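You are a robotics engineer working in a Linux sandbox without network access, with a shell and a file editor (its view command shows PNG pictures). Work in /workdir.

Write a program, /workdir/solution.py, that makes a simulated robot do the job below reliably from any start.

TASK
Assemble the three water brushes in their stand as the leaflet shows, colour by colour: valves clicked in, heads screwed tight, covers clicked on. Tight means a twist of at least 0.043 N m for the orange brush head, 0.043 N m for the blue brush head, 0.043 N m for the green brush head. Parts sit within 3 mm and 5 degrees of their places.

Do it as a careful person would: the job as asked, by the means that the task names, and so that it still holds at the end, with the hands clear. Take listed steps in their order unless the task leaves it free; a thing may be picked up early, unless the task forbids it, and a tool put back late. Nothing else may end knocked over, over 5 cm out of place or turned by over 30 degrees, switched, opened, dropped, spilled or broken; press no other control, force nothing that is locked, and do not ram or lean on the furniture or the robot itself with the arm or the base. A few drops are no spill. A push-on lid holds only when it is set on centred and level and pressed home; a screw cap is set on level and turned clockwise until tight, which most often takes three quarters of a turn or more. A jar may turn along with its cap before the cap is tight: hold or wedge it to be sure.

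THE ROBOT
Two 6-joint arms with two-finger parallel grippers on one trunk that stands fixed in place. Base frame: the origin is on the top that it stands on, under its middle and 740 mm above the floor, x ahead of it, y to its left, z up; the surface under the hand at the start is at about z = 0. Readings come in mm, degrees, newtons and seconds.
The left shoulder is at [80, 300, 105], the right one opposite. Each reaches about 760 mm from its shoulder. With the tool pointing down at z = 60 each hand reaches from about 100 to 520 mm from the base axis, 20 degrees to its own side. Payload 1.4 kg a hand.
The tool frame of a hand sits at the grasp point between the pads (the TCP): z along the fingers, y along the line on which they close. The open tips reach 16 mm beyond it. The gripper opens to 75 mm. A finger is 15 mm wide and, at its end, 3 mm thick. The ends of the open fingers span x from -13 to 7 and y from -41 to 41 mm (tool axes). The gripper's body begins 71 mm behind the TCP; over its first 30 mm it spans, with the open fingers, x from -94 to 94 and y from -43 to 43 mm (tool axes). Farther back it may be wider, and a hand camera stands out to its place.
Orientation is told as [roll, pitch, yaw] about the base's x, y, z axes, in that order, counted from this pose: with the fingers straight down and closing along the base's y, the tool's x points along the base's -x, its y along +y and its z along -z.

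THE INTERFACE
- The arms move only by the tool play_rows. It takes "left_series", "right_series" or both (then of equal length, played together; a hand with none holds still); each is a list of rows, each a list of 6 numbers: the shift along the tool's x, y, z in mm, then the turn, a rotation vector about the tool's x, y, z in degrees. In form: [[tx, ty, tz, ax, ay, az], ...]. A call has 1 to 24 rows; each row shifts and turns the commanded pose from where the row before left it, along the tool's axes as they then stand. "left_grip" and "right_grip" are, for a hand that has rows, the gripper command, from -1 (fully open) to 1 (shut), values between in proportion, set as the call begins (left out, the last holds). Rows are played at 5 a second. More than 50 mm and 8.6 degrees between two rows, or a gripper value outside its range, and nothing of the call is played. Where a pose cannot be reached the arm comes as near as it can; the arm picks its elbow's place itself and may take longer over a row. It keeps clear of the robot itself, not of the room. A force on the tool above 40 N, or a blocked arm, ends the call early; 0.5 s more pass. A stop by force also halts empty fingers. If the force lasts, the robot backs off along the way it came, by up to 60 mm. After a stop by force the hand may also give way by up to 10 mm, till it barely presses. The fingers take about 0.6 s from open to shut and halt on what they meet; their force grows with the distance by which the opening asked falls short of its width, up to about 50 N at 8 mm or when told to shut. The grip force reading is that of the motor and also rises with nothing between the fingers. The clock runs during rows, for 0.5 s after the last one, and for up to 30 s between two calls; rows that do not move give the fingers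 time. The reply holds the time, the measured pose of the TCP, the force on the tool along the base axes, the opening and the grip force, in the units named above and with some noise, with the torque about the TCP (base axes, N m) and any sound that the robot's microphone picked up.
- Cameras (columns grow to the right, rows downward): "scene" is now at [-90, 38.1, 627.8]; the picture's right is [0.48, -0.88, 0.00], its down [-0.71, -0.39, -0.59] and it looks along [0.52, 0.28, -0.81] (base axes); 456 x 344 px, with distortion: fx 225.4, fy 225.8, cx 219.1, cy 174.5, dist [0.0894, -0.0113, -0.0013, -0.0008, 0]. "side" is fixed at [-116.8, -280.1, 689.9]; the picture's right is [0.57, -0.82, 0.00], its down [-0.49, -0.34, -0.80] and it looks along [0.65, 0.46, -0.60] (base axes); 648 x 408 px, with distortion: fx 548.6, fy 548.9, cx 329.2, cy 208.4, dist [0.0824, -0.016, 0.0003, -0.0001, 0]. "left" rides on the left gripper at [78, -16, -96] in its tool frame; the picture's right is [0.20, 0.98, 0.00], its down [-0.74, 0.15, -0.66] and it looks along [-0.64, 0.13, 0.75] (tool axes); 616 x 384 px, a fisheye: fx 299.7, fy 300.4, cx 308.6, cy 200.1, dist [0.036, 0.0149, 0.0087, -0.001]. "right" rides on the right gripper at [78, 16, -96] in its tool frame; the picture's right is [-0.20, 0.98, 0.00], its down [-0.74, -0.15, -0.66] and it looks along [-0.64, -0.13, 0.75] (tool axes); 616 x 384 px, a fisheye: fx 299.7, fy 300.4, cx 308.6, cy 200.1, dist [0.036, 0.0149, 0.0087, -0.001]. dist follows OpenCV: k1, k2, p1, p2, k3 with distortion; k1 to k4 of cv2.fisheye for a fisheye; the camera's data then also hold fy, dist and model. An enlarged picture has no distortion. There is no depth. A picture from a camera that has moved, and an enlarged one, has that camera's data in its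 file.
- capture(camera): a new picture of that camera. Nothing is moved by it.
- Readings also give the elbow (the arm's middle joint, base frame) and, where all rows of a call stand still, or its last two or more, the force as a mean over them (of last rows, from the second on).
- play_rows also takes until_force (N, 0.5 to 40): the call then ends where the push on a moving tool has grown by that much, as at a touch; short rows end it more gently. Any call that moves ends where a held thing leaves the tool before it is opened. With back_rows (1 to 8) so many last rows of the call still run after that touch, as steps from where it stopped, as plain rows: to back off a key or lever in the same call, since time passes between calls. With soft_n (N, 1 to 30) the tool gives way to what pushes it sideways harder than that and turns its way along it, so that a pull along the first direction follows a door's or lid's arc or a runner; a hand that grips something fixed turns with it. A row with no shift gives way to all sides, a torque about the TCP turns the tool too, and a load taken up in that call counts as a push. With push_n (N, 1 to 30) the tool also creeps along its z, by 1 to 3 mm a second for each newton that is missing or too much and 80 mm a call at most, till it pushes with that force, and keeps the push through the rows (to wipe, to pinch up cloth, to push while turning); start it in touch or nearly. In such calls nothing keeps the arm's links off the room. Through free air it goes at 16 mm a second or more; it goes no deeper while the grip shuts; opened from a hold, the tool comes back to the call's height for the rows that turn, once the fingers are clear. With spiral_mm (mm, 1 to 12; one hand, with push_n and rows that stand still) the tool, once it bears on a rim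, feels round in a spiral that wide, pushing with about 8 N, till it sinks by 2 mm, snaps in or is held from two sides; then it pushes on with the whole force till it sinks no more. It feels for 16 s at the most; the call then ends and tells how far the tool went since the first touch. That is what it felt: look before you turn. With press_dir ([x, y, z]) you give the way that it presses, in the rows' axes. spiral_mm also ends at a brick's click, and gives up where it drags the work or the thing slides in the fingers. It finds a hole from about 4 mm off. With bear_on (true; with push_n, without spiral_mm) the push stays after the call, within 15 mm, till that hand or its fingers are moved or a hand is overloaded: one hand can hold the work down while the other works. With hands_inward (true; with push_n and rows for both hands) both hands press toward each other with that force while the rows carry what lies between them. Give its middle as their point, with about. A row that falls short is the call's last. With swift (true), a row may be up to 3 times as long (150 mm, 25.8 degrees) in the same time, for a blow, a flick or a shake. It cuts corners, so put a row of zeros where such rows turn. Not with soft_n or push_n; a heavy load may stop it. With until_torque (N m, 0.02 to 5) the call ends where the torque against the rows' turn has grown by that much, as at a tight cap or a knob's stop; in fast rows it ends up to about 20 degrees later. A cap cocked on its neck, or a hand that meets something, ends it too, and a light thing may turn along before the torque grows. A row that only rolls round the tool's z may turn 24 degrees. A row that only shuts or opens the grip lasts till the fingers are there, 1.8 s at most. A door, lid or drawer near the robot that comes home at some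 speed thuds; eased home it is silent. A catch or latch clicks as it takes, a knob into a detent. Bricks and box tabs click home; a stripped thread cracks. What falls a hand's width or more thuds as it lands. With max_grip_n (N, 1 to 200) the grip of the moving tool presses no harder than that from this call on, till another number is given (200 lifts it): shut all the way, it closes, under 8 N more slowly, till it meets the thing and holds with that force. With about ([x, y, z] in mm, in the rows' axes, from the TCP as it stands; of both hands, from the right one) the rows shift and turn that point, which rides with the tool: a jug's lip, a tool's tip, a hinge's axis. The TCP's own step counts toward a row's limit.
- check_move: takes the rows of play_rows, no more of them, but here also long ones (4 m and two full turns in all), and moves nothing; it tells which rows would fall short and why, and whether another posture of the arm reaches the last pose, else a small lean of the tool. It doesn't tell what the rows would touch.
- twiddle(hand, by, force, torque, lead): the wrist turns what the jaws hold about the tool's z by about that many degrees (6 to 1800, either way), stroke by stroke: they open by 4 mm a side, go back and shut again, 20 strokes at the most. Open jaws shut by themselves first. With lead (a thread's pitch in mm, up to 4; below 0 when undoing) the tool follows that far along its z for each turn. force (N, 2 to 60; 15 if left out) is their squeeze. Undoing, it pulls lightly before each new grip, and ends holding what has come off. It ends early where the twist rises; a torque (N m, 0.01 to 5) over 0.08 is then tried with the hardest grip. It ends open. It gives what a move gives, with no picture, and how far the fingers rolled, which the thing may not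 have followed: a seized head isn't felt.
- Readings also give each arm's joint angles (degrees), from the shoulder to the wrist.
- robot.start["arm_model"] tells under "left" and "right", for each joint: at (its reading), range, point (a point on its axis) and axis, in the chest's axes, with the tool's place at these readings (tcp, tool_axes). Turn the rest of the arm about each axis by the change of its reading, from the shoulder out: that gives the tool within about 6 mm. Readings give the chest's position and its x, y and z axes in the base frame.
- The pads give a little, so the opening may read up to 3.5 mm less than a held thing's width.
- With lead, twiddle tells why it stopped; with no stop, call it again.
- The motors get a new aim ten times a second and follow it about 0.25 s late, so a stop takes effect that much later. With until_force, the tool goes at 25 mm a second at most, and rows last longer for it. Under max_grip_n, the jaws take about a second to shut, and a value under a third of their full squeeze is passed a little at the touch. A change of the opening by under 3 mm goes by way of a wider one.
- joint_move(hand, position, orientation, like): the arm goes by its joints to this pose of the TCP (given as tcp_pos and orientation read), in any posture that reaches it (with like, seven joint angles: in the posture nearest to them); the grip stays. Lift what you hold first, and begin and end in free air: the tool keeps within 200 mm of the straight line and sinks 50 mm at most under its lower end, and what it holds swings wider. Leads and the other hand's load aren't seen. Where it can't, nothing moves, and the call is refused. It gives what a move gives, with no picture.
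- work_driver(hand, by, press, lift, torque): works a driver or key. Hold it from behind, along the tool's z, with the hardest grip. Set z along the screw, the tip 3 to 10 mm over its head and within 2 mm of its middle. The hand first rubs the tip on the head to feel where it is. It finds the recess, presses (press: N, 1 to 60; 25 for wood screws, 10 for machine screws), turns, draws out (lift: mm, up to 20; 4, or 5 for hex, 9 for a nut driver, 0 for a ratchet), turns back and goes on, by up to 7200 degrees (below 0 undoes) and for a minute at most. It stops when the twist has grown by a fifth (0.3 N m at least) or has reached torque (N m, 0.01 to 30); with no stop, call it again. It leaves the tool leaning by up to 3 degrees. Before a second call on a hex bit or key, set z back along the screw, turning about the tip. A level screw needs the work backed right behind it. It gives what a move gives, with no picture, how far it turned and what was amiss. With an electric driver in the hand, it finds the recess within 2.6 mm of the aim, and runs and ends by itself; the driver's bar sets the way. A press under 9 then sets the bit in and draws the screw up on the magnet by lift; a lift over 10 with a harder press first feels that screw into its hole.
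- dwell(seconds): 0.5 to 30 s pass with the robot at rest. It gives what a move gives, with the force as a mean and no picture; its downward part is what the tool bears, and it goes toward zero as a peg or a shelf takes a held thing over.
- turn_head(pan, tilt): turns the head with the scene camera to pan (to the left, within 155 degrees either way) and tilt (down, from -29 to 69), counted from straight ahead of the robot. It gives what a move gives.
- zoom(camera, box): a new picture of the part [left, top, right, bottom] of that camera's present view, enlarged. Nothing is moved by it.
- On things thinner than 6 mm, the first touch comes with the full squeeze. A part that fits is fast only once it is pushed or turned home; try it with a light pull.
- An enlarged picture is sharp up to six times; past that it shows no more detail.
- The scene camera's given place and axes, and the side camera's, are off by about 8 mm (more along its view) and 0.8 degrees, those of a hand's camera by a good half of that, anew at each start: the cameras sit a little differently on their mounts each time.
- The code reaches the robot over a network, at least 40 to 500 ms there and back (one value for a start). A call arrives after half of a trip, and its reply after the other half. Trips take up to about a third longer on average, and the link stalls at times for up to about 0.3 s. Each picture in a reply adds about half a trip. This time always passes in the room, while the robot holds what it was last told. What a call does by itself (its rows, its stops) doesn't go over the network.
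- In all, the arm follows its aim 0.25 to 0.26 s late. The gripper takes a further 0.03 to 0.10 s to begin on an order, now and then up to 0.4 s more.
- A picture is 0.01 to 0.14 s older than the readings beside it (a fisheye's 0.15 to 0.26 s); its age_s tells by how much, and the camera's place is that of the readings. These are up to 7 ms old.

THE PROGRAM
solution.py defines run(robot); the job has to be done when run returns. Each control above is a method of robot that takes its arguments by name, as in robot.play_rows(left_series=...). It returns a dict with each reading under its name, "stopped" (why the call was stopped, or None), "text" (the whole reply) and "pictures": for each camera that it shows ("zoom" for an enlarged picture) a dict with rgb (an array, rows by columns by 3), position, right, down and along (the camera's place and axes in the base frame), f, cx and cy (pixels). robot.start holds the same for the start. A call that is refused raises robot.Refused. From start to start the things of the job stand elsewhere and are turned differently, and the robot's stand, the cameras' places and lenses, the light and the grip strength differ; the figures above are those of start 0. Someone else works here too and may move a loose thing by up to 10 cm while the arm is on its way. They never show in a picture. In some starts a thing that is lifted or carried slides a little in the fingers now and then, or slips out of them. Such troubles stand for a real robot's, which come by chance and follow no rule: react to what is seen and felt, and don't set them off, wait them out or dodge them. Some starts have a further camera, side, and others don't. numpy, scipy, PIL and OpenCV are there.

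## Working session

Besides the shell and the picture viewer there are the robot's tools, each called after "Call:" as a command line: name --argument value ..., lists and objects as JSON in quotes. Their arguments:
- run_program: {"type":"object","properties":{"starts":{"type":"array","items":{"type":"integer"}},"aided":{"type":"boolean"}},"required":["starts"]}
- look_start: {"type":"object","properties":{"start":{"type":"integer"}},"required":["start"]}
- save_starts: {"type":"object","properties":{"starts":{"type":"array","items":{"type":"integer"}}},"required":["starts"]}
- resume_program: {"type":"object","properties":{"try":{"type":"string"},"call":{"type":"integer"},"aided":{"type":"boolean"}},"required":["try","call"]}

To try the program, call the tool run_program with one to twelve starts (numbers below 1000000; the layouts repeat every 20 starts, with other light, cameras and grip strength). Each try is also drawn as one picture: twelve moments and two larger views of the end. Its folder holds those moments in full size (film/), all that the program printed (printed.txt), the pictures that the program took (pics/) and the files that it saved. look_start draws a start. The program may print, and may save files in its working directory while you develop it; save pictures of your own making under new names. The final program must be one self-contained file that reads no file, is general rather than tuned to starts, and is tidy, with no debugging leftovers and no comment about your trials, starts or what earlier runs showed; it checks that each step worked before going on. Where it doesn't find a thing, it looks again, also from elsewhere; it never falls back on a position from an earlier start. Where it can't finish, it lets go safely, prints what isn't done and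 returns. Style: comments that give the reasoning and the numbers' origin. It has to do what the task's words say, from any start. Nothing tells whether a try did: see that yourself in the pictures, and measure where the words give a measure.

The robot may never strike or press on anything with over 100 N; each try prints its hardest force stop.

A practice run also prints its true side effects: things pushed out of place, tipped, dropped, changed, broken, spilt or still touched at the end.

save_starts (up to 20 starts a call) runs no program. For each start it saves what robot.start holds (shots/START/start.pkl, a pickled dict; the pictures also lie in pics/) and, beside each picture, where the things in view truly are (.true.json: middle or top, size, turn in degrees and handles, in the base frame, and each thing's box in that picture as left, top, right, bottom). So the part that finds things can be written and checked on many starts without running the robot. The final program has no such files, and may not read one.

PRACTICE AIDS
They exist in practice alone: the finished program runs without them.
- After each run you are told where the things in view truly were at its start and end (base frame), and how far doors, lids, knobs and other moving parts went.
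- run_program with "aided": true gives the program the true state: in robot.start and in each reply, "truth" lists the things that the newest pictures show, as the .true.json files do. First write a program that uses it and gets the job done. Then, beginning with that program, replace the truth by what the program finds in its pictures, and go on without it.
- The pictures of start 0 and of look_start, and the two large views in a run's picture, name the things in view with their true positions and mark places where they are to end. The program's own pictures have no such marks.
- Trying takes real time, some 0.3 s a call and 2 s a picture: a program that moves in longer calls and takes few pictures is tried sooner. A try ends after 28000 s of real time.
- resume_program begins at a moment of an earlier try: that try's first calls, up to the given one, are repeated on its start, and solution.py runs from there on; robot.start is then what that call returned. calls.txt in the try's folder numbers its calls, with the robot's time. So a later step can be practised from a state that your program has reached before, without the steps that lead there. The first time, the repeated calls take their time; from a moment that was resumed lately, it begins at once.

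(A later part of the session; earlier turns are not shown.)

```bash
cd /workdir && for d in runs/03[0-9]* runs/040*; do echo $d $(stat -c '%y' $d/solution.py | cut -c12-19) $(stat -c '%y' $d/printed.txt | cut -c12-19) $(tail -1 $d/calls.txt | cut -c1-40); done; sed -n '493,700p' runs/043_start0/log.txt | grep -v ">> see_miss\|pic \|>> foot" | cut -c1-150 | head -130
```

```text
runs/030_start0 08:44:56 08:44:57 169 395.7 s capture
runs/031_start0 08:47:47 08:47:50 26 70.6 s play_rows
runs/032_start0 08:48:24 08:48:24 73 222.1 s zoom
runs/033_start0 08:51:19 08:53:01 184 413.2 s capture
runs/034_start0 08:54:17 08:54:17 259 554.8 s play_rows
runs/035_start0 09:22:17 09:22:17 307 656.1 s play_rows
runs/036_start0 09:29:10 09:29:10 333 694.8 s play_rows
runs/037_start0 09:33:50 09:33:50 315 643.8 s play_rows
runs/038_start0 09:37:21 09:37:22 331 686.0 s play_rows
runs/039_start0 10:25:36 10:25:37 317 652.3 s capture
runs/040_start0 10:36:09 10:36:09 48 137.1 s zoom
runs/040_start14 10:36:14 10:36:14 62 179.4 s zoom
runs/040_start16 10:36:10 10:36:11 103 260.3 s zoom
runs/040_start3 10:36:13 10:36:13 54 174.9 s zoom
CHECKPOINT orange_valve 250 cpu 26
>> pick orange valve
>> picking orange valve
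<< picking [-32.07  60.     0.  ]
   . 251 665.5  [412.9 181.9 127.5] lead [-2. -2.  1.] F [0.2, 0.9, -0.8] g 25.1 
   . 252 671.3  [326.8 134.2  62.3] lead [-1. -3. -0.] F [1.6, -0.3, 0.0] g 25.1 
   fit see_loose VALVE.shape 0.91 at [332.4 130.2   7.4] axis [-0.01  0.01  1.  ] moved [ 2.2 -0.6  1.6]
   . 254 675.4  [329.2 132.9  54.9] lead [-2. -2. -4.] F [-0.8, -0.3, -0.2] g 25.1 
   fit see_loose VALVE.shape 0.85 at [332.1 130.3   7.3] axis [-0.01  0.01  1.  ] moved [-0.3  0.1 -0.1]
   . 256 679.4  [329.4 133.   43.1] lead [-2. -2. -3.] F [-0.5, 0.1, 0.1] g 25.1 
   . 257 683.3  [327.5 133.1  42.1] lead [-2. -3. -4.] F [-0.3, -0.8, 0.3] g 25.1 
   . 258 687.4  [328. 133.  42.] lead [-2. -3. -4.] F [0.3, 0.7, 0.3] g 25.1 
   fit see_loose VALVE.shape 0.89 at [332.6 130.7   7.8] axis [-0.01  0.01  1.  ] moved [0.5 0.4 0.5]
   . 260 689.2  [328.1 133.   41.7] lead [-2. -3. -4.] F [1.5, -0.1, 1.6] g 6.5 
   . 261 691.2  [327.1 133.9  77. ] lead [-1. -3.  1.] F [0.0, -0.4, 0.1] g 6.8 
   fit see_held VALVE.shape 0.95 at [331.2 132.2  43. ] axis [0. 0. 1.] moved [-0.2  0.5  0.6]
   hold [12.6  0.3 31.1] ang -29.8 
>> set_on orange valve
   . 263 697.2  [522.7 169.  169.3] lead [-0. -2. -4.] F [5.3, -1.4, 2.9] g 6.8 
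   . 264 698.7  [540.1 183.2 173.5] lead [ 0. -3. -5.] F [-2.8, 0.0, -1.1] g 6.8 
   fit see_held VALVE.shape 0.96 at [545.1 182.2 139.2] axis [-0.01 -0.01  1.  ] moved [ 0.5 -0.2 -0.4]
   hold [12.4  0.3 31.6] ang -30.0 
   fit see_base BARREL.shape 0.94 at [549.3 182.1  15. ] axis [-0.01  0.    1.  ] moved [ 3.1  0.4 -0. ]
<< see_miss [-3.34 -0.27 20.23]
   . 266 703.1  [542.2 186.7 152.3] lead [-0. -5.  0.] F [1.5, 0.2, 0.7] g 6.8 
   . 267 707.2  [543.4 184.  156.1] lead [-0. -5. -0.] F [1.5, -0.1, 0.5] g 6.8 
   fit see_held VALVE.shape 0.96 at [548.4 182.4 121.9] axis [ 0.01 -0.    1.  ] moved [ 0.1  0.  -0.1]
   hold [12.4  0.4 31.7] ang -30.4 
   fit see_base BARREL.shape 0.95 at [548.7 179.9  15.4] axis [-0.01  0.    1.  ] moved [ 0.3 -2.6  0.4]
<< see_miss [0.53 2.21 2.51]
   . 269 711.7  [542.9 181.6 156.4] lead [-1. -5.  0.] F [0.9, 0.0, -0.1] g 6.8 
   fit see_held VALVE.shape 0.94 at [548.  179.8 121.8] axis [-0. -0.  1.] moved [ 0.1  0.  -0.1]
   hold [12.3  0.4 31.9] ang -30.4 
   fit see_base BARREL.shape 0.94 at [548.5 180.   15.1] axis [-0.01  0.    1.  ] moved [ 0.7 -0.2 -0.3]
<< see_miss [ 0.28 -0.39  2.7 ]
   . 271 714.6  [540.1 181.  150.9] lead [ -4.  -2. -11.] F [3.3, 0.1, 2.2] g 6.8 
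<< foot_height 70.78
<< foot_height 70.78
   . 272 717.8  [542.6 180.9 164.3] lead [-1. -4. -6.] F [-2.1, -0.2, -0.8] g 6.8 
   . 273 721.7  [542.7 182.7 155.8] lead [-1. -5.  1.] F [1.7, 0.2, 1.1] g 6.8 
   . 274 725.6  [542.5 182.3 156.5] lead [-1. -6.  0.] F [2.4, 0.7, 0.9] g 6.8 
   fit see_held VALVE.shape 0.97 at [547.6 180.6 122.2] axis [ 0. -0.  1.] moved [ 0.1 -0.  -0.1]
   hold [12.3  0.4 32. ] ang -30.5 
   fit see_base BARREL.shape 0.93 at [548.3 180.1  15.2] axis [-0.01  0.    1.  ] moved [ 0.6 -0.1  0.1]
<< see_miss [0.14 0.28 2.97]
   . 276 728.6  [539.8 181.4 151.1] lead [ -5.  -3. -11.] F [1.9, 0.3, 2.6] g 6.8 
<< foot_height 70.79
<< foot_height 70.79
   . 277 731.7  [542.5 180.9 162.8] lead [-2. -4. -3.] F [-0.6, -0.2, -0.8] g 6.8 
   . 278 735.8  [541.9 182.2 158. ] lead [-1. -6. -1.] F [1.5, -0.1, 0.3] g 6.8 
   . 279 739.7  [542.1 181.4 156.4] lead [-1. -5. -1.] F [1.9, 0.7, 1.4] g 6.8 
   fit see_held VALVE.shape 0.95 at [547.3 179.8 122.3] axis [-0. -0.  1.] moved [-0.2  0.1  0.2]
   hold [12.4  0.5 31.7] ang -30.4 
   fit see_base BARREL.shape 0.94 at [548.5 180.1  15.4] axis [-0.01  0.    1.  ] moved [ 1.  -0.2  0.2]
<< see_miss [-0.27 -0.54  2.92]
   . 281 742.6  [539.4 182.2 150.8] lead [ -4.  -4. -12.] F [-0.5, 0.6, 1.2] g 6.8 
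<< foot_height 70.52
<< foot_height 70.52
   . 282 745.7  [542.4 181.6 164.2] lead [-1. -4. -6.] F [-1.2, 0.9, -1.9] g 6.8 
   . 283 749.6  [542.3 182.8 156.7] lead [-1. -6. -1.] F [-0.5, -0.1, -1.1] g 6.8 
   . 284 753.5  [542.5 182.5 156.3] lead [-1. -6. -1.] F [2.4, -0.1, 0.9] g 6.8 
   fit see_held VALVE.shape 0.94 at [547.7 180.7 121.9] axis [ 0. -0.  1.] moved [ 0.2 -0.1 -0.2]
   hold [12.3  0.4 32. ] ang -30.5 
   fit see_base BARREL.shape 0.94 at [548.7 179.8  15.3] axis [-0.01  0.    1.  ] moved [ 1.  -0.5 -0.1]
<< see_miss [-0.1   0.67  2.59]
   . 286 756.4  [540.8 181.8 150.9] lead [ -5.  -4. -12.] F [-0.2, -0.6, 1.4] g 6.8 
<< foot_height 70.48
<< foot_height 70.48
   . 287 759.5  [542.6 181.9 163.3] lead [-1. -6. -5.] F [-1.4, 0.3, -0.8] g 6.8 
   . 288 763.5  [542.7 181.8 156.7] lead [-1. -6. -1.] F [2.1, 0.0, 0.8] g 6.8 
   fit see_held VALVE.shape 0.95 at [548.2 180.3 122.5] axis [-0.01 -0.    1.  ] moved [-0.1  0.1  0.1]
   hold [12.3  0.4 31.8] ang -30.4 
   fit see_base BARREL.shape 0.94 at [548.7 179.8  15.3] axis [-0.01  0.    1.  ] moved [ 0.9 -0.2 -0.1]
<< see_miss [0.33 0.16 3.2 ]
   . 290 766.5  [539.9 182.1 150.9] lead [ -4.  -4. -12.] F [0.7, 0.5, 1.7] g 6.8 
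<< foot_height 70.65
<< foot_height 70.65
   . 291 769.6  [542.2 180.8 164.9] lead [-1. -5. -7.] F [-3.5, 0.1, -0.5] g 6.8 
   . 292 773.6  [541.8 181.6 157.4] lead [-0. -6. -2.] F [1.8, 0.8, 0.6] g 6.8 
   . 293 777.5  [542.9 182.2 156.6] lead [-1. -6. -2.] F [0.7, -0.2, 0.3] g 6.8 
   fit see_held VALVE.shape 0.96 at [548.2 180.5 122.2] axis [-0. -0.  1.] moved [ 0.  0. -0.]
   hold [12.3  0.5 31.8] ang -30.4 
   fit see_base BARREL.shape 0.93 at [548.7 180.1  15.2] axis [-0.01  0.    1.  ] moved [ 0.8  0.  -0. ]
<< see_miss [0.37 0.22 2.95]
   . 295 780.4  [541.8 182.1 150.9] lead [ -6.  -4. -13.] F [2.3, 0.7, 3.2] g 6.8 
<< foot_height 70.69
<< foot_height 70.69
   . 296 783.5  [542.8 181.3 162.5] lead [-1. -5. -5.] F [-0.8, -0.5, -0.8] g 6.8 
   . 297 787.4  [542.8 183.  157.3] lead [-1. -7. -3.] F [1.3, 0.5, 0.0] g 6.8 
   . 298 791.3  [542.6 182.  155.7] lead [-1. -7. -2.] F [2.2, -0.5, 1.3] g 6.8 
   fit see_held VALVE.shape 0.95 at [547.5 180.6 121.4] axis [ 0.01 -0.    1.  ] moved [ 0. -0. -0.]
   hold [12.3  0.5 31.9] ang -30.5 
   fit see_base BARREL.shape 0.94 at [548.4 180.1  15.3] axis [-0.01  0.    1.  ] moved [ 0.5 -0.2  0.1]
<< see_miss [-0.02  0.26  2.14]
   . 300 794.2  [540.7 181.9 151. ] lead [ -5.  -5. -13.] F [0.3, 0.3, 3.2] g 6.8 
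<< foot_height 70.72
<< foot_height 70.72
   . 301 797.3  [543.  181.  163.7] lead [-2. -6. -7.] F [-1.2, -0.7, -0.8] g 6.8 
   . 302 801.2  [542.6 181.9 157.7] lead [-1. -7. -3.] F [0.4, -0.9, 0.6] g 6.8 
   . 303 805.1  [542.1 182.3 156. ] lead [-1. -7. -3.] F [1.0, 0.1, 1.1] g 6.8 
   fit see_held VALVE.shape 0.96 at [547.3 180.7 121.5] axis [ 0. -0.  1.] moved [ 0.1 -0.1 -0.1]
   hold [12.3  0.4 32. ] ang -30.6 
   fit see_base BARREL.shape 0.94 at [548.5 179.8  15.3] axis [-0.01  0.    1.  ] moved [ 0.9 -0.6  0. ]
<< see_miss [-0.41  0.7   2.14]
   . 305 808.1  [539.3 182.2 151. ] lead [ -4.  -5. -14.] F [-0.5, 1.4, -0.4] g 6.8 
<< foot_height 70.61
<< foot_height 70.61
   . 306 811.2  [543.  181.4 163.8] lead [-2. -6. -7.] F [0.4, 0.0, -0.1] g 6.8 
   . 307 815.1  [542.3 182.2 156.8] lead [-1. -7. -3.] F [2.0, 1.1, 0.5] g 6.8 
   fit see_held VALVE.shape 0.96 at [547.4 180.6 122.2] axis [-0.   -0.01  1.  ] moved [-0.1  0.1  0.1]
   hold [12.3  0.5 31.9] ang -30.5 
   fit see_base BARREL.shape 0.94 at [548.4 179.9  15.1] axis [-0.01  0.    1.  ] moved [ 0.7 -0.2 -0.2]
<< see_miss [-0.16  0.54  3.13]
   . 309 818.1  [539.8 182.3 150.7] lead [ -5.  -6. -14.] F [0.3, -0.8, 2.2] g 6.8 
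<< foot_height 70.61
<< foot_height 70.61
   . 310 821.2  [542.5 180.6 164.3] lead [-1. -6. -8.] F [-1.9, 0.3, -1.9] g 6.8 
   . 311 825.1  [542.1 182.4 157. ] lead [-1. -8. -3.] F [1.8, -0.1, 0.7] g 6.8 
   fit see_held VALVE.shape 0.96 at [547.1 180.7 122.8] axis [-0. -0.  1.] moved [-0.1  0.1  0.1]
   hold [12.4  0.5 31.7] ang -30.4 
   fit see_base BARREL.shape 0.94 at [548.2 179.7  15.3] axis [-0.01  0.    1.  ] moved [ 0.6 -0.4  0.3]
<< see_miss [-0.25  0.74  3.52]
   . 313 828.0  [539.3 181.4 150.9] lead [ -4.  -5. -15.] F [-0.2, 0.2, 2.7] g 6.8 
<< foot_height 70.7
<< foot_height 70.7
   . 314 831.1  [542.8 180.3 164.9] lead [-1. -6. -9.] F [-1.5, 1.1, -1.1] g 6.8 
   . 315 835.0  [543.3 182.8 155.6] lead [-2. -9. -3.] F [-4.6, 0.7, -2.4] g 6.8 
   . 316 839.0  [541.9 180.4 157.3] lead [-1. -7. -3.] F [1.0, -1.1, 0.8] g 6.8 
   fit see_held VALVE.shape 0.95 at [546.7 178.9 123.1] axis [-0. -0.  1.] moved [-0.1  0.1  0.1]
   hold [12.4  0.5 31.6] ang -30.3 
```

```bash
cd /workdir && ls -t x*.py | head; grep -n "def " $(ls -t x*.py | head -3) | head -60; awk '/CHECKPOINT/{print} /<< see_miss/{m=$0} /<< foot_height/{ if(last!=$3) print m, "  foot", $3; last=$3} /PRINT/{print}' runs/043_start0/log.txt | sed 's/<< see_miss//' | sed -n '1,400p' | awk 'NR>25' | paste - - - | cut -c1-200
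```

```text
x12.py
x11.py
x10.py
x8.py
x9.py
x7.py
x6.py
x4.py
x5.py
x3.py
x12.py:1:def run(robot):
x11.py:2:def run(robot):
x10.py:1:def run(robot):
x10.py:12:        def both():
 [0.14 0.28 2.97]   foot 70.79	 [-0.27 -0.54  2.92]   foot 70.52	 [-0.1   0.67  2.59]   foot 70.48
 [0.33 0.16 3.2 ]   foot 70.65	 [0.37 0.22 2.95]   foot 70.69	 [-0.02  0.26  2.14]   foot 70.72
 [-0.41  0.7   2.14]   foot 70.61	 [-0.25  0.74  3.52]   foot 70.7	 [-0.7  -1.42  3.69]   foot 70.38
PRINT orange valve: it does not go in	 [0.07 0.78 3.06]   foot 70.71	 [0.23 0.21 3.38]   foot 70.7
 [-0.08  0.17  2.52]   foot 70.72	 [-0.18 -0.18  3.77]   foot 70.9	 [0.21 0.5  2.71]   foot 70.62
 [0.34 0.11 3.88]   foot 71.17	 [-0.3   0.18  3.02]   foot 70.34	 [0.51 0.31 2.02]   foot 70.58
 [-0.07  0.95  4.07]   foot 71.26	 [-0.4   0.22  1.36]   foot 70.25	 [-0.45  0.67  3.45]   foot 70.98
PRINT orange valve: it does not go in	 [-0.09 -0.27  2.37]   foot 70.14	 [-0.62  0.83  3.47]   foot 70.42
 [ 0.2  -0.07  3.49]   foot 70.78	 [ 0.37 -0.39  2.49]   foot 70.52	 [-0.55  0.89  3.72]   foot 70.5
 [-0.47 -0.48  3.15]   foot 70.38	 [-0.29  0.35  5.14]   foot 70.85	 [ 0.3  -0.83  2.65]   foot 70.62
 [0.01 1.26 2.98]   foot 70.1	 [-0.56 -0.08  3.82]   foot 70.45	PRINT orange valve: it does not go in
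 [-0.67 -0.14  1.41]   foot 70.56	 [-0.2   0.35  2.45]   foot 70.82	 [-0.37  0.31  3.4 ]   foot 70.84
 [-0.23 -0.28  3.88]   foot 70.99	 [0.35 0.39 2.09]   foot 70.98	 [-0.32 -1.    2.08]   foot 70.55
 [-0.22  0.22  2.38]   foot 70.57	 [ 0.   -0.07  3.46]   foot 70.71	 [ 0.24 -0.05  2.89]   foot 70.2
 [ 0.17 -0.06  3.54]   foot 70.76	 [-0.01  0.12  2.85]   foot 70.59	PRINT orange valve: it does not go in
 [-0.26  0.64  2.25]   foot 70.45	 [0.02 0.49 4.08]   foot 70.85	 [-0.19  0.38  3.44]   foot 70.12
 [-0.2   0.09  3.99]   foot 70.59	 [-0.37 -0.38  2.6 ]   foot 70.74	 [-0.55 -0.07  1.53]   foot 71.08
 [-0.05  0.07  2.79]   foot 70.58	 [0.08 0.25 3.2 ]   foot 70.62	 [-0.18  0.5   4.1 ]   foot 70.85
 [-0.34  1.2   4.35]   foot 71.06	PRINT orange valve: it does not go in	 [0.26 0.28 3.01]   foot 70.79
 [0.45 0.79 4.03]   foot 69.15	 [0.45 0.79 4.03]   foot 65.61	 [0.45 0.79 4.03]   foot 58.54
CHECKPOINT blue_valve 602 cpu 61	 [-0.68 -0.31  2.19]   foot 70.69	 [ 0.01 -0.35  4.07]   foot 70.55
 [-0.22  0.43  1.79]   foot 70.54	 [-0.6  -0.4   2.83]   foot 70.49	 [-0.14 -0.37  2.65]   foot 70.54
 [-0.61  0.47  0.9 ]   foot 70.64	 [ 0.6  -0.14  4.33]   foot 67.84	 [ 0.6  -0.14  4.33]   foot 65.54
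 [ 0.6  -0.14  4.33]   foot 59.19	CHECKPOINT green_valve 658 cpu 68	 [0.11 0.35 4.13]   foot 70.72
 [-0.28 -0.84  3.91]   foot 70.9	 [-0.24  0.93  2.97]   foot 70.94	 [-0.19  0.19  3.63]   foot 70.84
 [-0.23  0.6  -0.47]   foot 71.12	 [-0.37 -0.39  3.61]   foot 70.85	 [-0.58 -0.33  1.69]   foot 70.66
 [-0.08 -0.04  4.21]   foot 70.99	 [-0.22  0.03  4.05]   foot 71.04	 [ 0.21  0.83 -0.77]   foot 70.73
 [0.14 0.21 4.27]   foot 70.92	PRINT green valve: it does not go in	 [-0.59  0.67  2.04]   foot 70.9
 [ 0.29 -0.07  3.88]   foot 68.79	 [ 0.29 -0.07  3.88]   foot 65.49	 [ 0.29 -0.07  3.88]   foot 59.85
CHECKPOINT orange_head 747 cpu 78	 [0.15 0.09 2.15]   foot 81.37	 [0.15 0.09 2.15]   foot 74.25
 [-0.04  0.16  3.42]   foot 79.78	 [-0.04  0.16  3.42]   foot 74.26	 [-0.45 -0.07  2.86]   foot 81.2
 [-0.45 -0.07  2.86]   foot 74.39	 [0.03 0.26 2.97]   foot 80.92	 [0.03 0.26 2.97]   foot 74.07
 [-0.39 -0.42  2.67]   foot 81.16	 [-0.39 -0.42  2.67]   foot 74.11	 [0.03 0.78 2.74]   foot 80.84
 [0.03 0.78 2.74]   foot 74.2	 [-0.16 -0.08  3.95]   foot 79.9	 [-0.16 -0.08  3.95]   foot 74.44
 [-0.28 -0.26  2.51]   foot 81.92	 [-0.28 -0.26  2.51]   foot 74.36	 [0.38 0.1  1.18]   foot 82.45
 [ 1.51 -0.18  3.89]   foot 78.02	 [ 1.51 -0.18  3.89]   foot 74.79	 [-0.88  0.13  1.53]   foot 78.39
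 [-0.88  0.13  1.53]   foot 74.59	PRINT orange head: it does not go in	 [0.58 0.   2.68]   foot 79.81
 [0.58 0.   2.68]   foot 74.57	 [-0.54  0.82  2.93]   foot 78.52	 [-0.54  0.82  2.93]   foot 74.48
 [-0.51  0.15  2.03]   foot 80.9	 [-0.51  0.15  2.03]   foot 74.55	 [-0.64  0.28  2.71]   foot 79.89
 [-0.64  0.28  2.71]   foot 74.85	 [-0.52  0.28  2.11]   foot 77.84	 [-0.52  0.28  2.11]   foot 74.02
 [ 0.5  -0.33  2.38]   foot 80.94	 [ 0.5  -0.33  2.38]   foot 74.59	 [-0.27  1.03  3.09]   foot 80.71
 [-0.27  1.03  3.09]   foot 74.36	 [0.04 0.35 2.14]   foot 80.78	 [0.04 0.35 2.14]   foot 74.35
 [ 0.16 -0.49  4.29]   foot 80.75	 [ 0.16 -0.49  4.29]   foot 74.3	 [-0.74  0.61  2.51]   foot 77.47
 [-0.74  0.61  2.51]   foot 74.24	 [-0.06  0.03  3.87]   foot 76.95	 [-0.06  0.03  3.87]   foot 74.52
PRINT orange head: it does not go in	 [-0.99 -0.81  2.91]   foot 78.88	 [-0.99 -0.81  2.91]   foot 74.61
 [0.44 0.39 3.15]   foot 77.24	 [0.44 0.39 3.15]   foot 74.69	 [0.44 0.04 2.1 ]   foot 81.13
 [0.44 0.04 2.1 ]   foot 74.25	 [-0.26  0.1   3.31]   foot 79.84	 [-0.26  0.1   3.31]   foot 74.35
 [-0.02 -0.    3.18]   foot 76.78	 [-0.02 -0.    3.18]   foot 74.73	 [0.07 0.07 3.25]   foot 78.2
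 [0.07 0.07 3.25]   foot 74.43	 [-0.06 -0.27  3.06]   foot 78.47	 [-0.06 -0.27  3.06]   foot 74.61
 [0.05 0.39 3.99]   foot 80.13	 [0.05 0.39 3.99]   foot 74.72	 [-0.35  0.16  3.51]   foot 77.92
 [-0.35  0.16  3.51]   foot 74.59	 [0.25 0.18 3.04]   foot 78.32	 [0.25 0.18 3.04]   foot 74.65
 [-0.25  0.13  2.37]   foot 78.16	 [-0.25  0.13  2.37]   foot 74.39	PRINT orange head: it does not go in
 [0.37 0.96 2.01]   foot 80.6	 [0.37 0.96 2.01]   foot 74.54	 [1.09 0.44 5.1 ]   foot 77.62
 [1.09 0.44 5.1 ]   foot 74.26	 [-0.09  0.18  2.64]   foot 78.84	 [-0.09  0.18  2.64]   foot 74.08
 [0.09 0.06 3.16]   foot 79.06	 [0.09 0.06 3.16]   foot 74.51	 [0.21 0.28 2.94]   foot 78.45
 [0.21 0.28 2.94]   foot 74.77	 [ 0.26 -1.59  3.16]   foot 79.25	 [ 0.26 -1.59  3.16]   foot 74.48
 [-0.64 -0.02  2.03]   foot 79.18	 [-0.64 -0.02  2.03]   foot 74.6	 [-0.02  0.74  2.44]   foot 80.07
 [-0.02  0.74  2.44]   foot 74.31	 [-0.12 -0.43  4.27]   foot 78.59	 [-0.12 -0.43  4.27]   foot 74.69
 [-0.05  0.95  1.79]   foot 79.82	 [-0.05  0.95  1.79]   foot 74.66	 [-0.29  0.27  2.63]   foot 81.49
 [-0.29  0.27  2.63]   foot 74.7	 [-0.06  0.75  3.79]   foot 78.83	 [-0.06  0.75  3.79]   foot 74.47
PRINT orange head: it does not go in	 [-0.18 -0.01  3.33]   foot 77.0	 [-0.18 -0.01  3.33]   foot 74.54
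 [-0.09  0.53  2.52]   foot 77.35	 [-0.09  0.53  2.52]   foot 74.68	 [-0.14  0.04  2.11]   foot 77.93
 [-0.14  0.04  2.11]   foot 74.76	 [-0.79  0.74  1.3 ]   foot 76.59	 [-0.79  0.74  1.3 ]   foot 74.75
 [ 0.04 -0.72  3.91]   foot 78.65	 [ 0.04 -0.72  3.91]   foot 74.56	 [-0.4  -0.46  3.42]   foot 80.9
 [-0.4  -0.46  3.42]   foot 74.31	 [-0.44 -0.21  3.59]   foot 76.97	 [-0.44 -0.21  3.59]   foot 74.4
 [ 0.03 -0.3   2.83]   foot 76.28	 [ 0.03 -0.3   2.83]   foot 74.44	 [-0.23  0.31  4.  ]   foot 77.44
 [-0.23  0.31  4.  ]   foot 74.37	 [-0.87  0.74  2.35]   foot 79.54	 [-0.87  0.74  2.35]   foot 74.36
 [0.23 0.56 3.9 ]   foot 80.48	 [0.23 0.56 3.9 ]   foot 74.7	PRINT orange head: it does not go in
 [-0.51 -0.58  2.78]   foot 79.68	 [-0.51 -0.58  2.78]   foot 74.7	 [0.15 0.26 2.92]   foot 80.41
 [0.15 0.26 2.92]   foot 74.62	 [0.21 0.47 3.86]   foot 76.97	 [0.21 0.47 3.86]   foot 74.49
 [ 0.29 -0.24  2.06]   foot 76.9	 [ 0.29 -0.24  2.06]   foot 74.55	 [0.29 0.06 3.09]   foot 78.14
 [0.29 0.06 3.09]   foot 74.78	 [-0.78 -1.27  3.03]   foot 78.71	 [-0.78 -1.27  3.03]   foot 74.25
 [-0.39  0.46  2.15]   foot 79.96	 [-0.39  0.46  2.15]   foot 74.58	 [0.13 0.53 1.69]   foot 80.45
 [0.13 0.53 1.69]   foot 74.48	 [-0.41 -0.76  1.26]   foot 81.2	 [-0.41 -0.76  1.26]   foot 74.82
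 [0.59 0.02 2.48]   foot 80.26	 [0.59 0.02 2.48]   foot 74.49	 [-0.2  -0.25  2.01]   foot 82.07
PRINT orange head: it does not go in	CHECKPOINT blue_head 1228 cpu 118	 [-0.36  0.67  3.03]   foot 77.65
 [-0.36  0.67  3.03]   foot 74.17	 [ 0.45 -0.71  3.08]   foot 79.34	 [ 0.45 -0.71  3.08]   foot 74.45
 [-0.43  0.34  1.87]   foot 79.63	 [-0.43  0.34  1.87]   foot 74.22	 [0.34 0.73 3.19]   foot 78.44
 [0.34 0.73 3.19]   foot 74.55	 [-0.14  0.88  2.15]   foot 79.29	 [-0.14  0.88  2.15]   foot 74.31
 [-0.11  0.24  3.46]   foot 77.79	 [-0.11  0.24  3.46]   foot 74.21	 [-0.6   0.66  2.38]   foot 77.47
 [-0.6   0.66  2.38]   foot 73.9	 [0.04 1.17 2.67]   foot 78.57	 [0.04 1.17 2.67]   foot 74.08
 [ 0.07 -0.16  4.  ]   foot 75.16	 [ 0.07 -0.16  4.  ]   foot 74.29	 [-0.72  0.21  2.87]   foot 79.62
 [-0.72  0.21  2.87]   foot 74.12	 [-0.25 -0.42  2.09]   foot 79.41	 [-0.25 -0.42  2.09]   foot 73.83
PRINT blue head: it does not go in	 [0.16 0.82 1.45]   foot 81.04	 [0.16 0.82 1.45]   foot 74.14
 [-0.12 -0.21  3.81]   foot 77.88	 [-0.12 -0.21  3.81]   foot 74.09	 [0.12 0.7  2.32]   foot 78.14
 [0.12 0.7  2.32]   foot 74.61	 [-1.07 -0.74  1.71]   foot 79.16	 [-1.07 -0.74  1.71]   foot 74.48
 [0.14 0.12 2.33]   foot 78.95	 [0.14 0.12 2.33]   foot 74.05	 [ 0.39 -0.69  1.68]   foot 79.06
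 [ 0.39 -0.69  1.68]   foot 74.09	 [ 0.26 -0.35  4.63]   foot 76.01	 [ 0.26 -0.35  4.63]   foot 74.04
 [0.45 0.15 3.08]   foot 77.89	 [0.45 0.15 3.08]   foot 74.37	 [-0.66  0.45  2.13]   foot 78.18
 [-0.66  0.45  2.13]   foot 74.3	 [0.54 0.44 3.23]   foot 78.07	 [0.54 0.44 3.23]   foot 74.29
 [-0.66  0.69  2.91]   foot 79.68	 [-0.66  0.69  2.91]   foot 74.48	PRINT blue head: it does not go in
 [-0.52 -0.12  2.5 ]   foot 79.65	 [-0.52 -0.12  2.5 ]   foot 74.04	 [0.04 0.84 4.42]   foot 79.18
 [0.04 0.84 4.42]   foot 68.87	 [0.04 0.84 4.42]   foot 68.81	CHECKPOINT green_head 1492 cpu 140
PRINT green head: it is not seen where it was	 [1.19 0.24 4.  ]   foot 77.52	 [1.19 0.24 4.  ]   foot 67.37
 [1.19 0.24 4.  ]   foot 67.29	CHECKPOINT blue_cover 1619 cpu 156	 [1.03 1.09 1.8 ]   foot 123.74
 [1.03 1.09 1.8 ]   foot 89.58	CHECKPOINT green_cover 1643 cpu 161	 [ 0.96 -0.57  1.37]   foot 127.24
 [ 0.96 -0.57  1.37]   foot 90.02	PRINT the arm does not reach there	PRINT Not done: orange head, orange cover
```

```bash
cd /workdir && sed -n '3620,4117p' runs/043_start0/log.txt | grep -v ">> see_\|pic \|>> foot\|   hold\|fit see_held" | cut -c1-165 | awk 'NR<175'
```

```text
   fit see_base BARREL.shape 0.96 at [485.1 181.4  14.2] axis [-0.  0.  1.] moved [ 1.6  1.4 -0.4]
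<< see_miss [-2.68 -1.59 16.55]
   . 1400 3628.6  [477.3 185.4 152.8] lead [-11. -33. -33.] F [0.8, 0.8, -0.1] g 15.2 
   . 1401 3632.7  [479.1 184.6 154.9] lead [-12. -33. -32.] F [1.5, -0.2, 0.0] g 15.2 
   fit see_base BARREL.shape 0.92 at [484.  179.6  14.4] axis [-0.  0.  1.] moved [-0.7 -2.   0.3]
<< see_miss [1.3  2.31 1.74]
   . 1403 3637.3  [477.7 181.9 156.1] lead [-12. -32. -33.] F [2.1, 0.0, 1.4] g 15.2 
   . 1404 3641.2  [477.  182.7 155.6] lead [-11. -32. -33.] F [0.6, 0.2, 0.5] g 15.2 
   fit see_base BARREL.shape 0.92 at [484.3 179.9  14.7] axis [-0.  0.  1.] moved [0.6 0.  0.3]
<< see_miss [-0.52 -0.12  2.5 ]
   . 1406 3644.1  [473.6 182.7 147.9] lead [-12. -31. -36.] F [-0.2, -0.1, 0.6] g 15.2 
<< foot_height 79.65
   . 1407 3646.6  [476.7 182.3 141.5] lead [-20. -29. -53.] F [0.3, -1.2, 5.7] g 15.2 
<< foot_height 74.04
<< foot_height 74.04
   . 1408 3649.8  [477.6 182.  161.1] lead [-11. -31. -35.] F [-1.6, 0.4, -1.8] g 15.2 
   . 1409 3653.7  [477.9 183.  157.5] lead [-11. -32. -34.] F [0.6, 0.2, -0.4] g 15.2 
   fit see_base BARREL.shape 0.93 at [484.3 179.3  14.7] axis [-0.  0.  1.] moved [ 0.5 -1.  -0. ]
<< see_miss [0.04 0.84 4.42]
   . 1411 3656.7  [474.5 183.2 147.4] lead [-12. -31. -37.] F [-0.3, 0.1, -1.0] g 15.2 
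<< foot_height 79.18
   . 1412 3659.2  [476.5 182.7 136.4] lead [-20. -30. -49.] F [-0.1, 0.6, 2.7] g 15.2 
<< foot_height 68.87
>> screw blue head
<< foot_height 68.87
   . 1413 3661.3  [476.9 182.3 137.3] lead [-11. -32. -34.] F [0.4, -0.2, 0.1] g 15.2 
   . 1414 3662.6  [477.6 181.6 136.6] lead [-11. -32. -33.] F [0.9, -0.1, 0.4] g 30.4 
   . 1415 3664.2  [477.9 180.7 160.8] lead [-12. -31. -34.] F [-1.1, 1.1, 0.0] g 30.4 
>> turning blue head 20.0
<< turning [ 55.    54.13 -85.87]
   . 1416 3666.2  [478.  180.6 160.9] lead [-12. -31. -35.] F [-0.3, 0.7, -0.7] g 30.4 
   . 1417 3672.4  [472.5 170.7 215.1] lead [-11. -32. -37.] F [1.6, 0.2, 2.3] g 30.4 
   . 1418 3675.1  [481.7 170.8 202.4] lead [-11. -32. -38.] F [-0.2, 0.3, 0.2] g 30.4 
   fit see_base BARREL.shape 0.96 at [484.3 180.8  15.2] axis [-0. -0.  1.] moved [0.4 1.2 0.6]
   fit see_gap HEADS['blue'] 0.96 at [484.5 180.9 115.3] axis [-0. -0.  1.] moved [0.3 0.5 4.1]
<< see_gap 4.08
REL blue -109.0 barrel -79.0 0 [117.0, 179.0]
   . 1421 3681.2  [479.2 171.9 137.3] lead [-11. -31. -33.] F [1.5, -0.6, 0.3] g 30.4 
   . 1422 3685.1  [479.1 173.2 139.5] lead [-11. -30. -34.] F [1.3, -1.0, 0.5] g 30.4 
   . 1423 3686.4  [479.4 173.4 139.3] lead [-11. -31. -34.] F [0.3, -1.5, 0.9] g 15.6 
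   . 1424 3688.3  [478.4 172.6 137.5] lead [-22. -34. -60.] F [1.2, -0.6, 7.6] g 15.6 
   . 1425 3693.4  [480.4 189.9 136.5] lead [-16. -22. -59.] F [-4.6, -0.3, 6.3] g 15.6 
   . 1426 3695.3  [481.4 189.5 138.8] lead [ -9. -32. -34.] F [-1.2, -0.4, 0.4] g 15.6 
   . 1427 3696.6  [481.4 189.2 139. ] lead [ -9. -31. -34.] F [-0.7, 0.0, -0.9] g 30.4 
   . 1428 3701.8  [479.7 173.6 142.6] lead [-12. -31. -37.] F [3.1, -1.4, 1.5] g 30.4 
   fit see_base BARREL.shape 0.91 at [483.3 181.6  14.7] axis [-0. -0.  1.] moved [-0.8  1.3 -0.5]
   fit see_gap HEADS['blue'] 0.94 at [483.4 181.5 114.3] axis [-0.01 -0.01  1.  ] moved [0.2 0.3 3.6]
<< see_gap 3.59
REL blue 124.0 barrel -93.0 0 [116.0, 178.0]
   . 1431 3706.6  [478.9 174.3 137.5] lead [-12. -31. -33.] F [1.5, -0.1, 1.3] g 30.4 
   . 1432 3707.9  [478.2 174.6 137.6] lead [-11. -31. -33.] F [1.0, -1.1, 0.4] g 15.6 
   . 1433 3709.9  [477.1 173.8 135.5] lead [-22. -34. -59.] F [-0.2, -0.8, 6.6] g 15.6 
   . 1434 3715.0  [481.3 190.4 134.7] lead [-17. -22. -58.] F [-1.4, -0.7, 4.9] g 15.6 
   . 1435 3717.0  [481.8 189.4 138.2] lead [-10. -31. -34.] F [-1.5, 0.2, 0.8] g 15.6 
   . 1436 3718.3  [482.9 189.4 137.8] lead [-12. -31. -33.] F [1.3, 0.4, 0.8] g 30.4 
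   . 1437 3723.4  [478.5 174.9 140.5] lead [-11. -31. -36.] F [-3.1, 2.7, -1.6] g 30.4 
   fit see_base BARREL.shape 0.91 at [483.5 182.1  14.8] axis [-0.   -0.01  1.  ] moved [0.3 1.  0.1]
   fit see_gap HEADS['blue'] 0.93 at [483.6 181.9 113.6] axis [-0.   -0.01  1.  ] moved [0.2 0.3 2.8]
<< see_gap 2.81
REL blue -4.0 barrel -105.0 0 [116.0, 178.0]
   . 1440 3728.3  [479.1 175.  136.6] lead [-12. -31. -33.] F [1.6, 0.1, 0.7] g 30.4 
   . 1441 3729.6  [479.3 175.3 136.1] lead [-12. -31. -33.] F [1.2, -0.7, 0.9] g 15.6 
   . 1442 3731.5  [478.2 173.8 134.6] lead [-23. -34. -59.] F [1.1, -0.3, 7.7] g 15.6 
   . 1443 3736.6  [481.2 190.  133.3] lead [-17. -21. -57.] F [-5.0, -2.1, 3.6] g 15.6 
   . 1444 3738.5  [482.3 189.4 136. ] lead [-11. -30. -32.] F [-0.4, -0.1, -0.2] g 15.6 
   . 1445 3739.9  [482.6 189.4 136.1] lead [-11. -30. -33.] F [1.1, -0.2, 0.1] g 30.4 
   . 1446 3745.0  [479.9 176.3 139.8] lead [-13. -32. -36.] F [-3.6, 1.5, -2.1] g 30.4 
   fit see_base BARREL.shape 0.94 at [483.5 182.7  14.7] axis [-0.   -0.01  1.  ] moved [ 0.1  1.2 -0.1]
   fit see_gap HEADS['blue'] 0.92 at [483.6 182.5 112.7] axis [-0.   -0.01  1.  ] moved [0.1 0.3 2.1]
<< see_gap 2.05
REL blue -131.0 barrel -117.0 0 [115.0, 177.0]
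   . 1449 3749.8  [479.4 175.6 135.3] lead [-12. -31. -33.] F [0.6, 0.1, -0.8] g 30.4 
   . 1450 3751.1  [479.8 175.8 135.4] lead [-13. -31. -33.] F [0.5, -0.5, 0.2] g 15.6 
   . 1451 3753.0  [478.9 174.7 133.5] lead [-23. -34. -58.] F [0.5, 0.0, 8.2] g 15.6 
   . 1452 3758.1  [481.6 190.1 132.8] lead [-18. -21. -57.] F [-1.9, -0.9, 5.4] g 15.6 
   . 1453 3760.0  [482.6 189.8 135.8] lead [-11. -30. -33.] F [-1.0, -0.7, 0.3] g 15.6 
   . 1454 3761.3  [482.8 190.5 135.4] lead [-11. -31. -33.] F [0.6, -0.6, -0.3] g 30.4 
   . 1455 3766.5  [479.9 176.3 138.5] lead [-13. -32. -36.] F [-0.7, 0.5, -0.3] g 30.4 
   fit see_base BARREL.shape 0.97 at [483.1 181.9  14.6] axis [-0.   -0.01  1.  ] moved [-0.4 -0.2 -0. ]
   fit see_gap HEADS['blue'] 0.94 at [483.1 181.7 112.1] axis [-0.   -0.01  1.  ] moved [0.1 0.3 1.4]
<< see_gap 1.43
REL blue 100.0 barrel -131.0 0 [114.0, 176.0]
   . 1458 3771.3  [479.5 174.9 134.9] lead [-13. -31. -33.] F [1.1, -0.8, 0.1] g 30.4 
   . 1459 3772.6  [478.9 175.2 134.1] lead [-12. -31. -32.] F [1.5, -1.0, 0.9] g 15.6 
   . 1460 3774.5  [478.6 173.8 132.1] lead [-24. -34. -58.] F [0.6, 0.1, 6.1] g 15.6 
   . 1461 3779.6  [481.8 189.8 131.4] lead [-18. -21. -57.] F [-2.0, -1.8, 5.4] g 15.6 
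   . 1462 3781.6  [483.  189.2 133.5] lead [-12. -30. -31.] F [1.2, 0.2, -0.1] g 15.6 
   . 1463 3782.9  [483.2 189.2 133.5] lead [-12. -30. -31.] F [0.3, -0.9, -0.5] g 30.4 
   . 1464 3788.2  [480.2 175.8 137.9] lead [-13. -32. -36.] F [-5.7, 2.1, -3.1] g 30.4 
   fit see_base BARREL.shape 0.97 at [482.9 182.   14.8] axis [ 0. -0.  1.] moved [-0.   0.6  0.1]
   fit see_gap HEADS['blue'] 0.93 at [483.3 182.2 111.2] axis [-0.   -0.01  1.  ] moved [0.2 0.3 0.5]
<< see_gap 0.48
REL blue -27.0 barrel -144.0 0 [114.0, 176.0]
   . 1467 3792.9  [480.3 174.8 134.4] lead [-13. -31. -33.] F [0.7, -1.4, 1.4] g 30.4 
   . 1468 3796.8  [477.9 175.9 134.3] lead [-13. -31. -33.] F [1.2, -0.4, 0.9] g 30.4 
   . 1469 3798.1  [478.  175.5 133.8] lead [-13. -31. -33.] F [0.4, 0.5, -0.1] g 15.6 
   . 1470 3800.0  [476.  173.6 129.4] lead [-44. -38. -94.] F [0.4, 0.0, 17.3] g 15.2 
   . 1471 3805.1  [480.8 191.3 128.5] lead [-34.  -7. -92.] F [-1.9, -0.6, 16.9] g 15.2 
   . 1472 3807.0  [481.8 190.  134.4] lead [-13. -30. -33.] F [5.3, -0.4, 1.9] g 15.2 
   . 1473 3808.4  [482.6 189.6 135.9] lead [-13. -30. -35.] F [-0.2, -0.2, -0.3] g 30.4 
   . 1474 3813.5  [478.  175.3 137.3] lead [-13. -31. -36.] F [-5.1, 2.9, -2.0] g 30.4 
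   fit see_base BARREL.shape 0.99 at [482.9 181.7  14.8] axis [ 0. -0.  1.] moved [-0.2 -0.2  0. ]
   fit see_gap HEADS['blue'] 0.94 at [483.1 181.7 110.8] axis [ 0. -0.  1.] moved [0.  0.1 0. ]
<< see_gap 0.03
REL blue -109.0 barrel 158.0 0 [113.0, 175.0]
   . 1477 3818.3  [478.  175.6 134.9] lead [-13. -32. -34.] F [1.6, 0.0, 0.3] g 30.4 
   . 1478 3819.6  [477.6 175.7 134.3] lead [-13. -32. -33.] F [1.3, -0.2, 1.0] g 15.6 
   . 1479 3821.5  [475.5 174.  129.7] lead [-43. -39. -95.] F [0.5, 0.0, 17.8] g 15.6 
   . 1480 3826.8  [481.4 189.7 129.6] lead [-35.  -6. -94.] F [1.1, 0.7, 17.4] g 15.6 
   . 1481 3828.7  [482.2 189.1 134.1] lead [-13. -30. -33.] F [0.2, 0.4, 0.5] g 15.6 
   . 1482 3830.0  [482.6 188.8 134.8] lead [-13. -30. -34.] F [-0.1, 0.4, 0.6] g 30.4 
   . 1483 3835.2  [478.6 175.8 137. ] lead [-14. -32. -36.] F [-2.7, 2.4, -1.1] g 30.4 
   fit see_base BARREL.shape 0.97 at [483.  181.2  14.9] axis [ 0. -0.  1.] moved [-0.1 -0.3  0.1]
   fit see_gap HEADS['blue'] 0.95 at [483.2 181.2 110.9] axis [ 0. -0.  1.] moved [0.1 0.1 0. ]
<< see_gap 0.0
REL blue -109.0 barrel 17.0 0 [113.0, 175.0]
   . 1486 3840.0  [478.8 174.7 134.4] lead [-14. -31. -34.] F [1.8, 0.0, 0.1] g 30.4 
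   . 1487 3841.3  [478.7 174.6 134.4] lead [-14. -31. -34.] F [1.3, 0.1, -0.4] g 15.6 
   . 1488 3843.2  [476.6 173.  129.8] lead [-44. -38. -95.] F [0.1, 0.4, 17.6] g 15.6 
   . 1489 3844.3 stopped in row 2 (left hand): the torque grew by the amount asked; the commanded pose is now the measured one [476.8 177.8 139.1] lead [ -34.    8. 
<< foot_height 68.81
   . 1490 3846.7  [471.3 165.7 130.7] lead [ -6. -21. -25.] F [-0.4, 3.7, 8.5] g 15.6 
   . 1491 3848.0  [465.  149.3 103.2] lead [ 0. -5.  3.] F [1.7, -0.9, 0.6] g 30.4 
   . 1492 3849.7  [450.4 118.3  86.4] lead [1. 1. 8.] F [-0.4, 0.4, -0.2] g 30.4 
CHECKPOINT green_head 1492 cpu 140
>> pick green head
>> picking green head
<< picking [-29.87  60.     0.  ]
   . 1493 3851.9  [450.4 118.2  86.4] lead [1. 1. 8.] F [-0.9, 1.4, -1.0] g 30.4 
   . 1494 3857.5  [254.9 100.7  77.8] lead [ 2. -0.  2.] F [2.3, -2.6, 2.0] g 30.4 
   . 1495 3858.8  [241.8 104.1  72.9] lead [2. 0. 1.] F [0.4, 0.0, 0.2] g 30.4 
   fit see_loose HEADS['green'] 0.86 at [266.9 130.2   7.5] axis [0.01 0.01 1.  ] moved [ 3.9 -0.4  3.4]
   . 1497 3864.5  [249.5  95.6  26.3] lead [ -1.   8. -18.] F [-2.7, 2.7, 11.4] g 30.4 
   . 1498 3869.4  [254.1 133.4  26.7] lead [ 5.  4. -4.] F [-0.5, 0.3, 4.0] g 30.4 
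   . 1499 3873.8  [258.4 134.9  32.7] lead [ 4.  3. -1.] F [0.6, 0.6, -0.1] g 30.4 
   . 1500 3877.9  [259.3 135.   37.9] lead [ 5.  2. -0.] F [-0.4, -0.3, 0.5] g 30.4 
   fit see_loose HEADS['green'] 0.14 at [267.3 127.3   7.7] axis [0.01 0.03 1.  ] moved [ 0.4 -2.8  0.2]
PRINT green head: it is not seen where it was
>> back_off green head 
   . 1502 3879.5  [259.  135.1  36. ] lead [ 4.  3. -1.] F [0.3, -0.6, 0.7] g 30.4 
   . 1503 3880.7  [259.  135.1  35.9] lead [ 4.  3. -0.] F [0.2, 0.5, -0.6] g 30.4 
   . 1504 3883.0  [259.7 136.   85.9] lead [3. 2. 4.] F [-2.3, 0.2, -1.7] g 30.4 
   . 1505 3884.3  [259.8 136.4  86.8] lead [3. 2. 3.] F [-0.6, -0.2, -0.2] g 74.9 
   . 1506 3890.2  [230.9 195.6 166.4] lead [-2. -0.  2.] F [1.1, 0.9, 2.0] g 74.9 
   . 1507 3893.1  [237.5 218.2 199.1] lead [-2. -1.  1.] F [0.0, -0.1, 0.6] g 74.9 
   fit recognise HEADS['green'] 0.94 at [284.5 146.8  13.5] axis [ 0.08  0.99 -0.08] moved [ 0.1 -0.6 -4.6]
>> pick green head
>> picking green head
<< picking [ 0. 54.  0.]
   . 1510 3899.4  [236.9 217.8 198.5] lead [-2. -1.  2.] F [0.0, 0.1, -0.4] g 30.4 
   . 1511 3905.1  [223.6 196.5 155. ] lead [1. 0. 1.] F [0.2, -0.1, -1.0] g 30.4 
   . 1512 3910.6  [250.9 193.9  88.6] lead [4. 1. 3.] F [-1.2, 1.4, -0.7] g 30.4 
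   . 1513 3914.3  [287.3 167.6  46.8] lead [ 3.  2. -0.] F [0.6, 0.1, -0.8] g 30.4 
   fit see_loose HEADS['green'] 0.74 at [282.  146.4  15.8] axis [ 0.08  0.99 -0.09] moved [-2.5 -0.5  2.3]
   . 1515 3918.4  [283.9 166.4  35.4] lead [ 4.  3. -0.] F [-0.1, 0.2, 1.2] g 30.4 
   fit see_loose HEADS['green'] 0.67 at [282.1 147.1  16.4] axis [ 0.08  0.99 -0.1 ] moved [0.1 0.7 0.6]
   . 1517 3922.4  [283.8 166.5  26. ] lead [ 4.  4. -2.] F [-0.8, 1.2, 3.8] g 30.4 
   fit see_loose HEADS['green'] 0.88 at [281.6 148.   19.4] axis [ 0.08  0.99 -0.15] moved [-0.5  0.9  3. ]
   . 1519 3926.8  [284.7 167.8  26. ] lead [ 3.  3. -0.] F [0.2, 0.3, 1.9] g 30.4 
   . 1520 3930.7  [282.7 167.6  26.7] lead [3. 4. 1.] F [1.9, 0.5, -0.2] g 30.4 
   . 1521 3934.6  [283.5 168.3  27.2] lead [3. 3. 1.] F [-0.8, 0.5, 1.3] g 30.4 
   fit see_loose HEADS['green'] 0.89 at [281.8 148.   19.5] axis [ 0.08  0.99 -0.15] moved [ 0.2 -0.   0. ]
   . 1523 3939.0  [283.2 167.6  27.9] lead [ 3.  4. -0.] F [-0.3, -0.2, 0.3] g 30.4 
   . 1524 3940.3  [283.1 167.6  27.6] lead [4. 4. 0.] F [-0.5, 0.2, 0.4] g 15.2 
   . 1525 3942.3  [283.4 168.   62.8] lead [3. 3. 5.] F [0.1, 0.4, -0.3] g 15.2 
>> set_on green head
   . 1527 3948.5  [294.7 158.7 101.3] lead [1. 2. 3.] F [-1.9, -0.1, -0.1] g 15.2 
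   . 1528 3954.1  [378.  167.7 165.5] lead [-0.  2.  6.] F [1.8, 0.1, -0.2] g 15.2 
   . 1529 3957.0  [420.  191.7 164.8] lead [-1.  3.  6.] F [2.8, 1.1, -0.1] g 15.2 
   fit see_base BARREL.shape 0.97 at [417.2 181.1  16.1] axis [ 0. -0.  1.] moved [-0.9  0.1  1.2]
<< see_miss [ 5.47  0.14 11.94]
   . 1531 3961.1  [420.4 193.2 151.7] lead [-2.  1.  4.] F [0.3, -0.1, 1.3] g 15.2 
   . 1532 3965.2  [415.5 191.8 153.8] lead [-1.  1.  6.] F [-0.3, 1.0, -0.4] g 15.2 
   fit see_base BARREL.shape 0.98 at [416.4 178.8  16.4] axis [0. 0. 1.] moved [-1.  -2.3  0.3]
```

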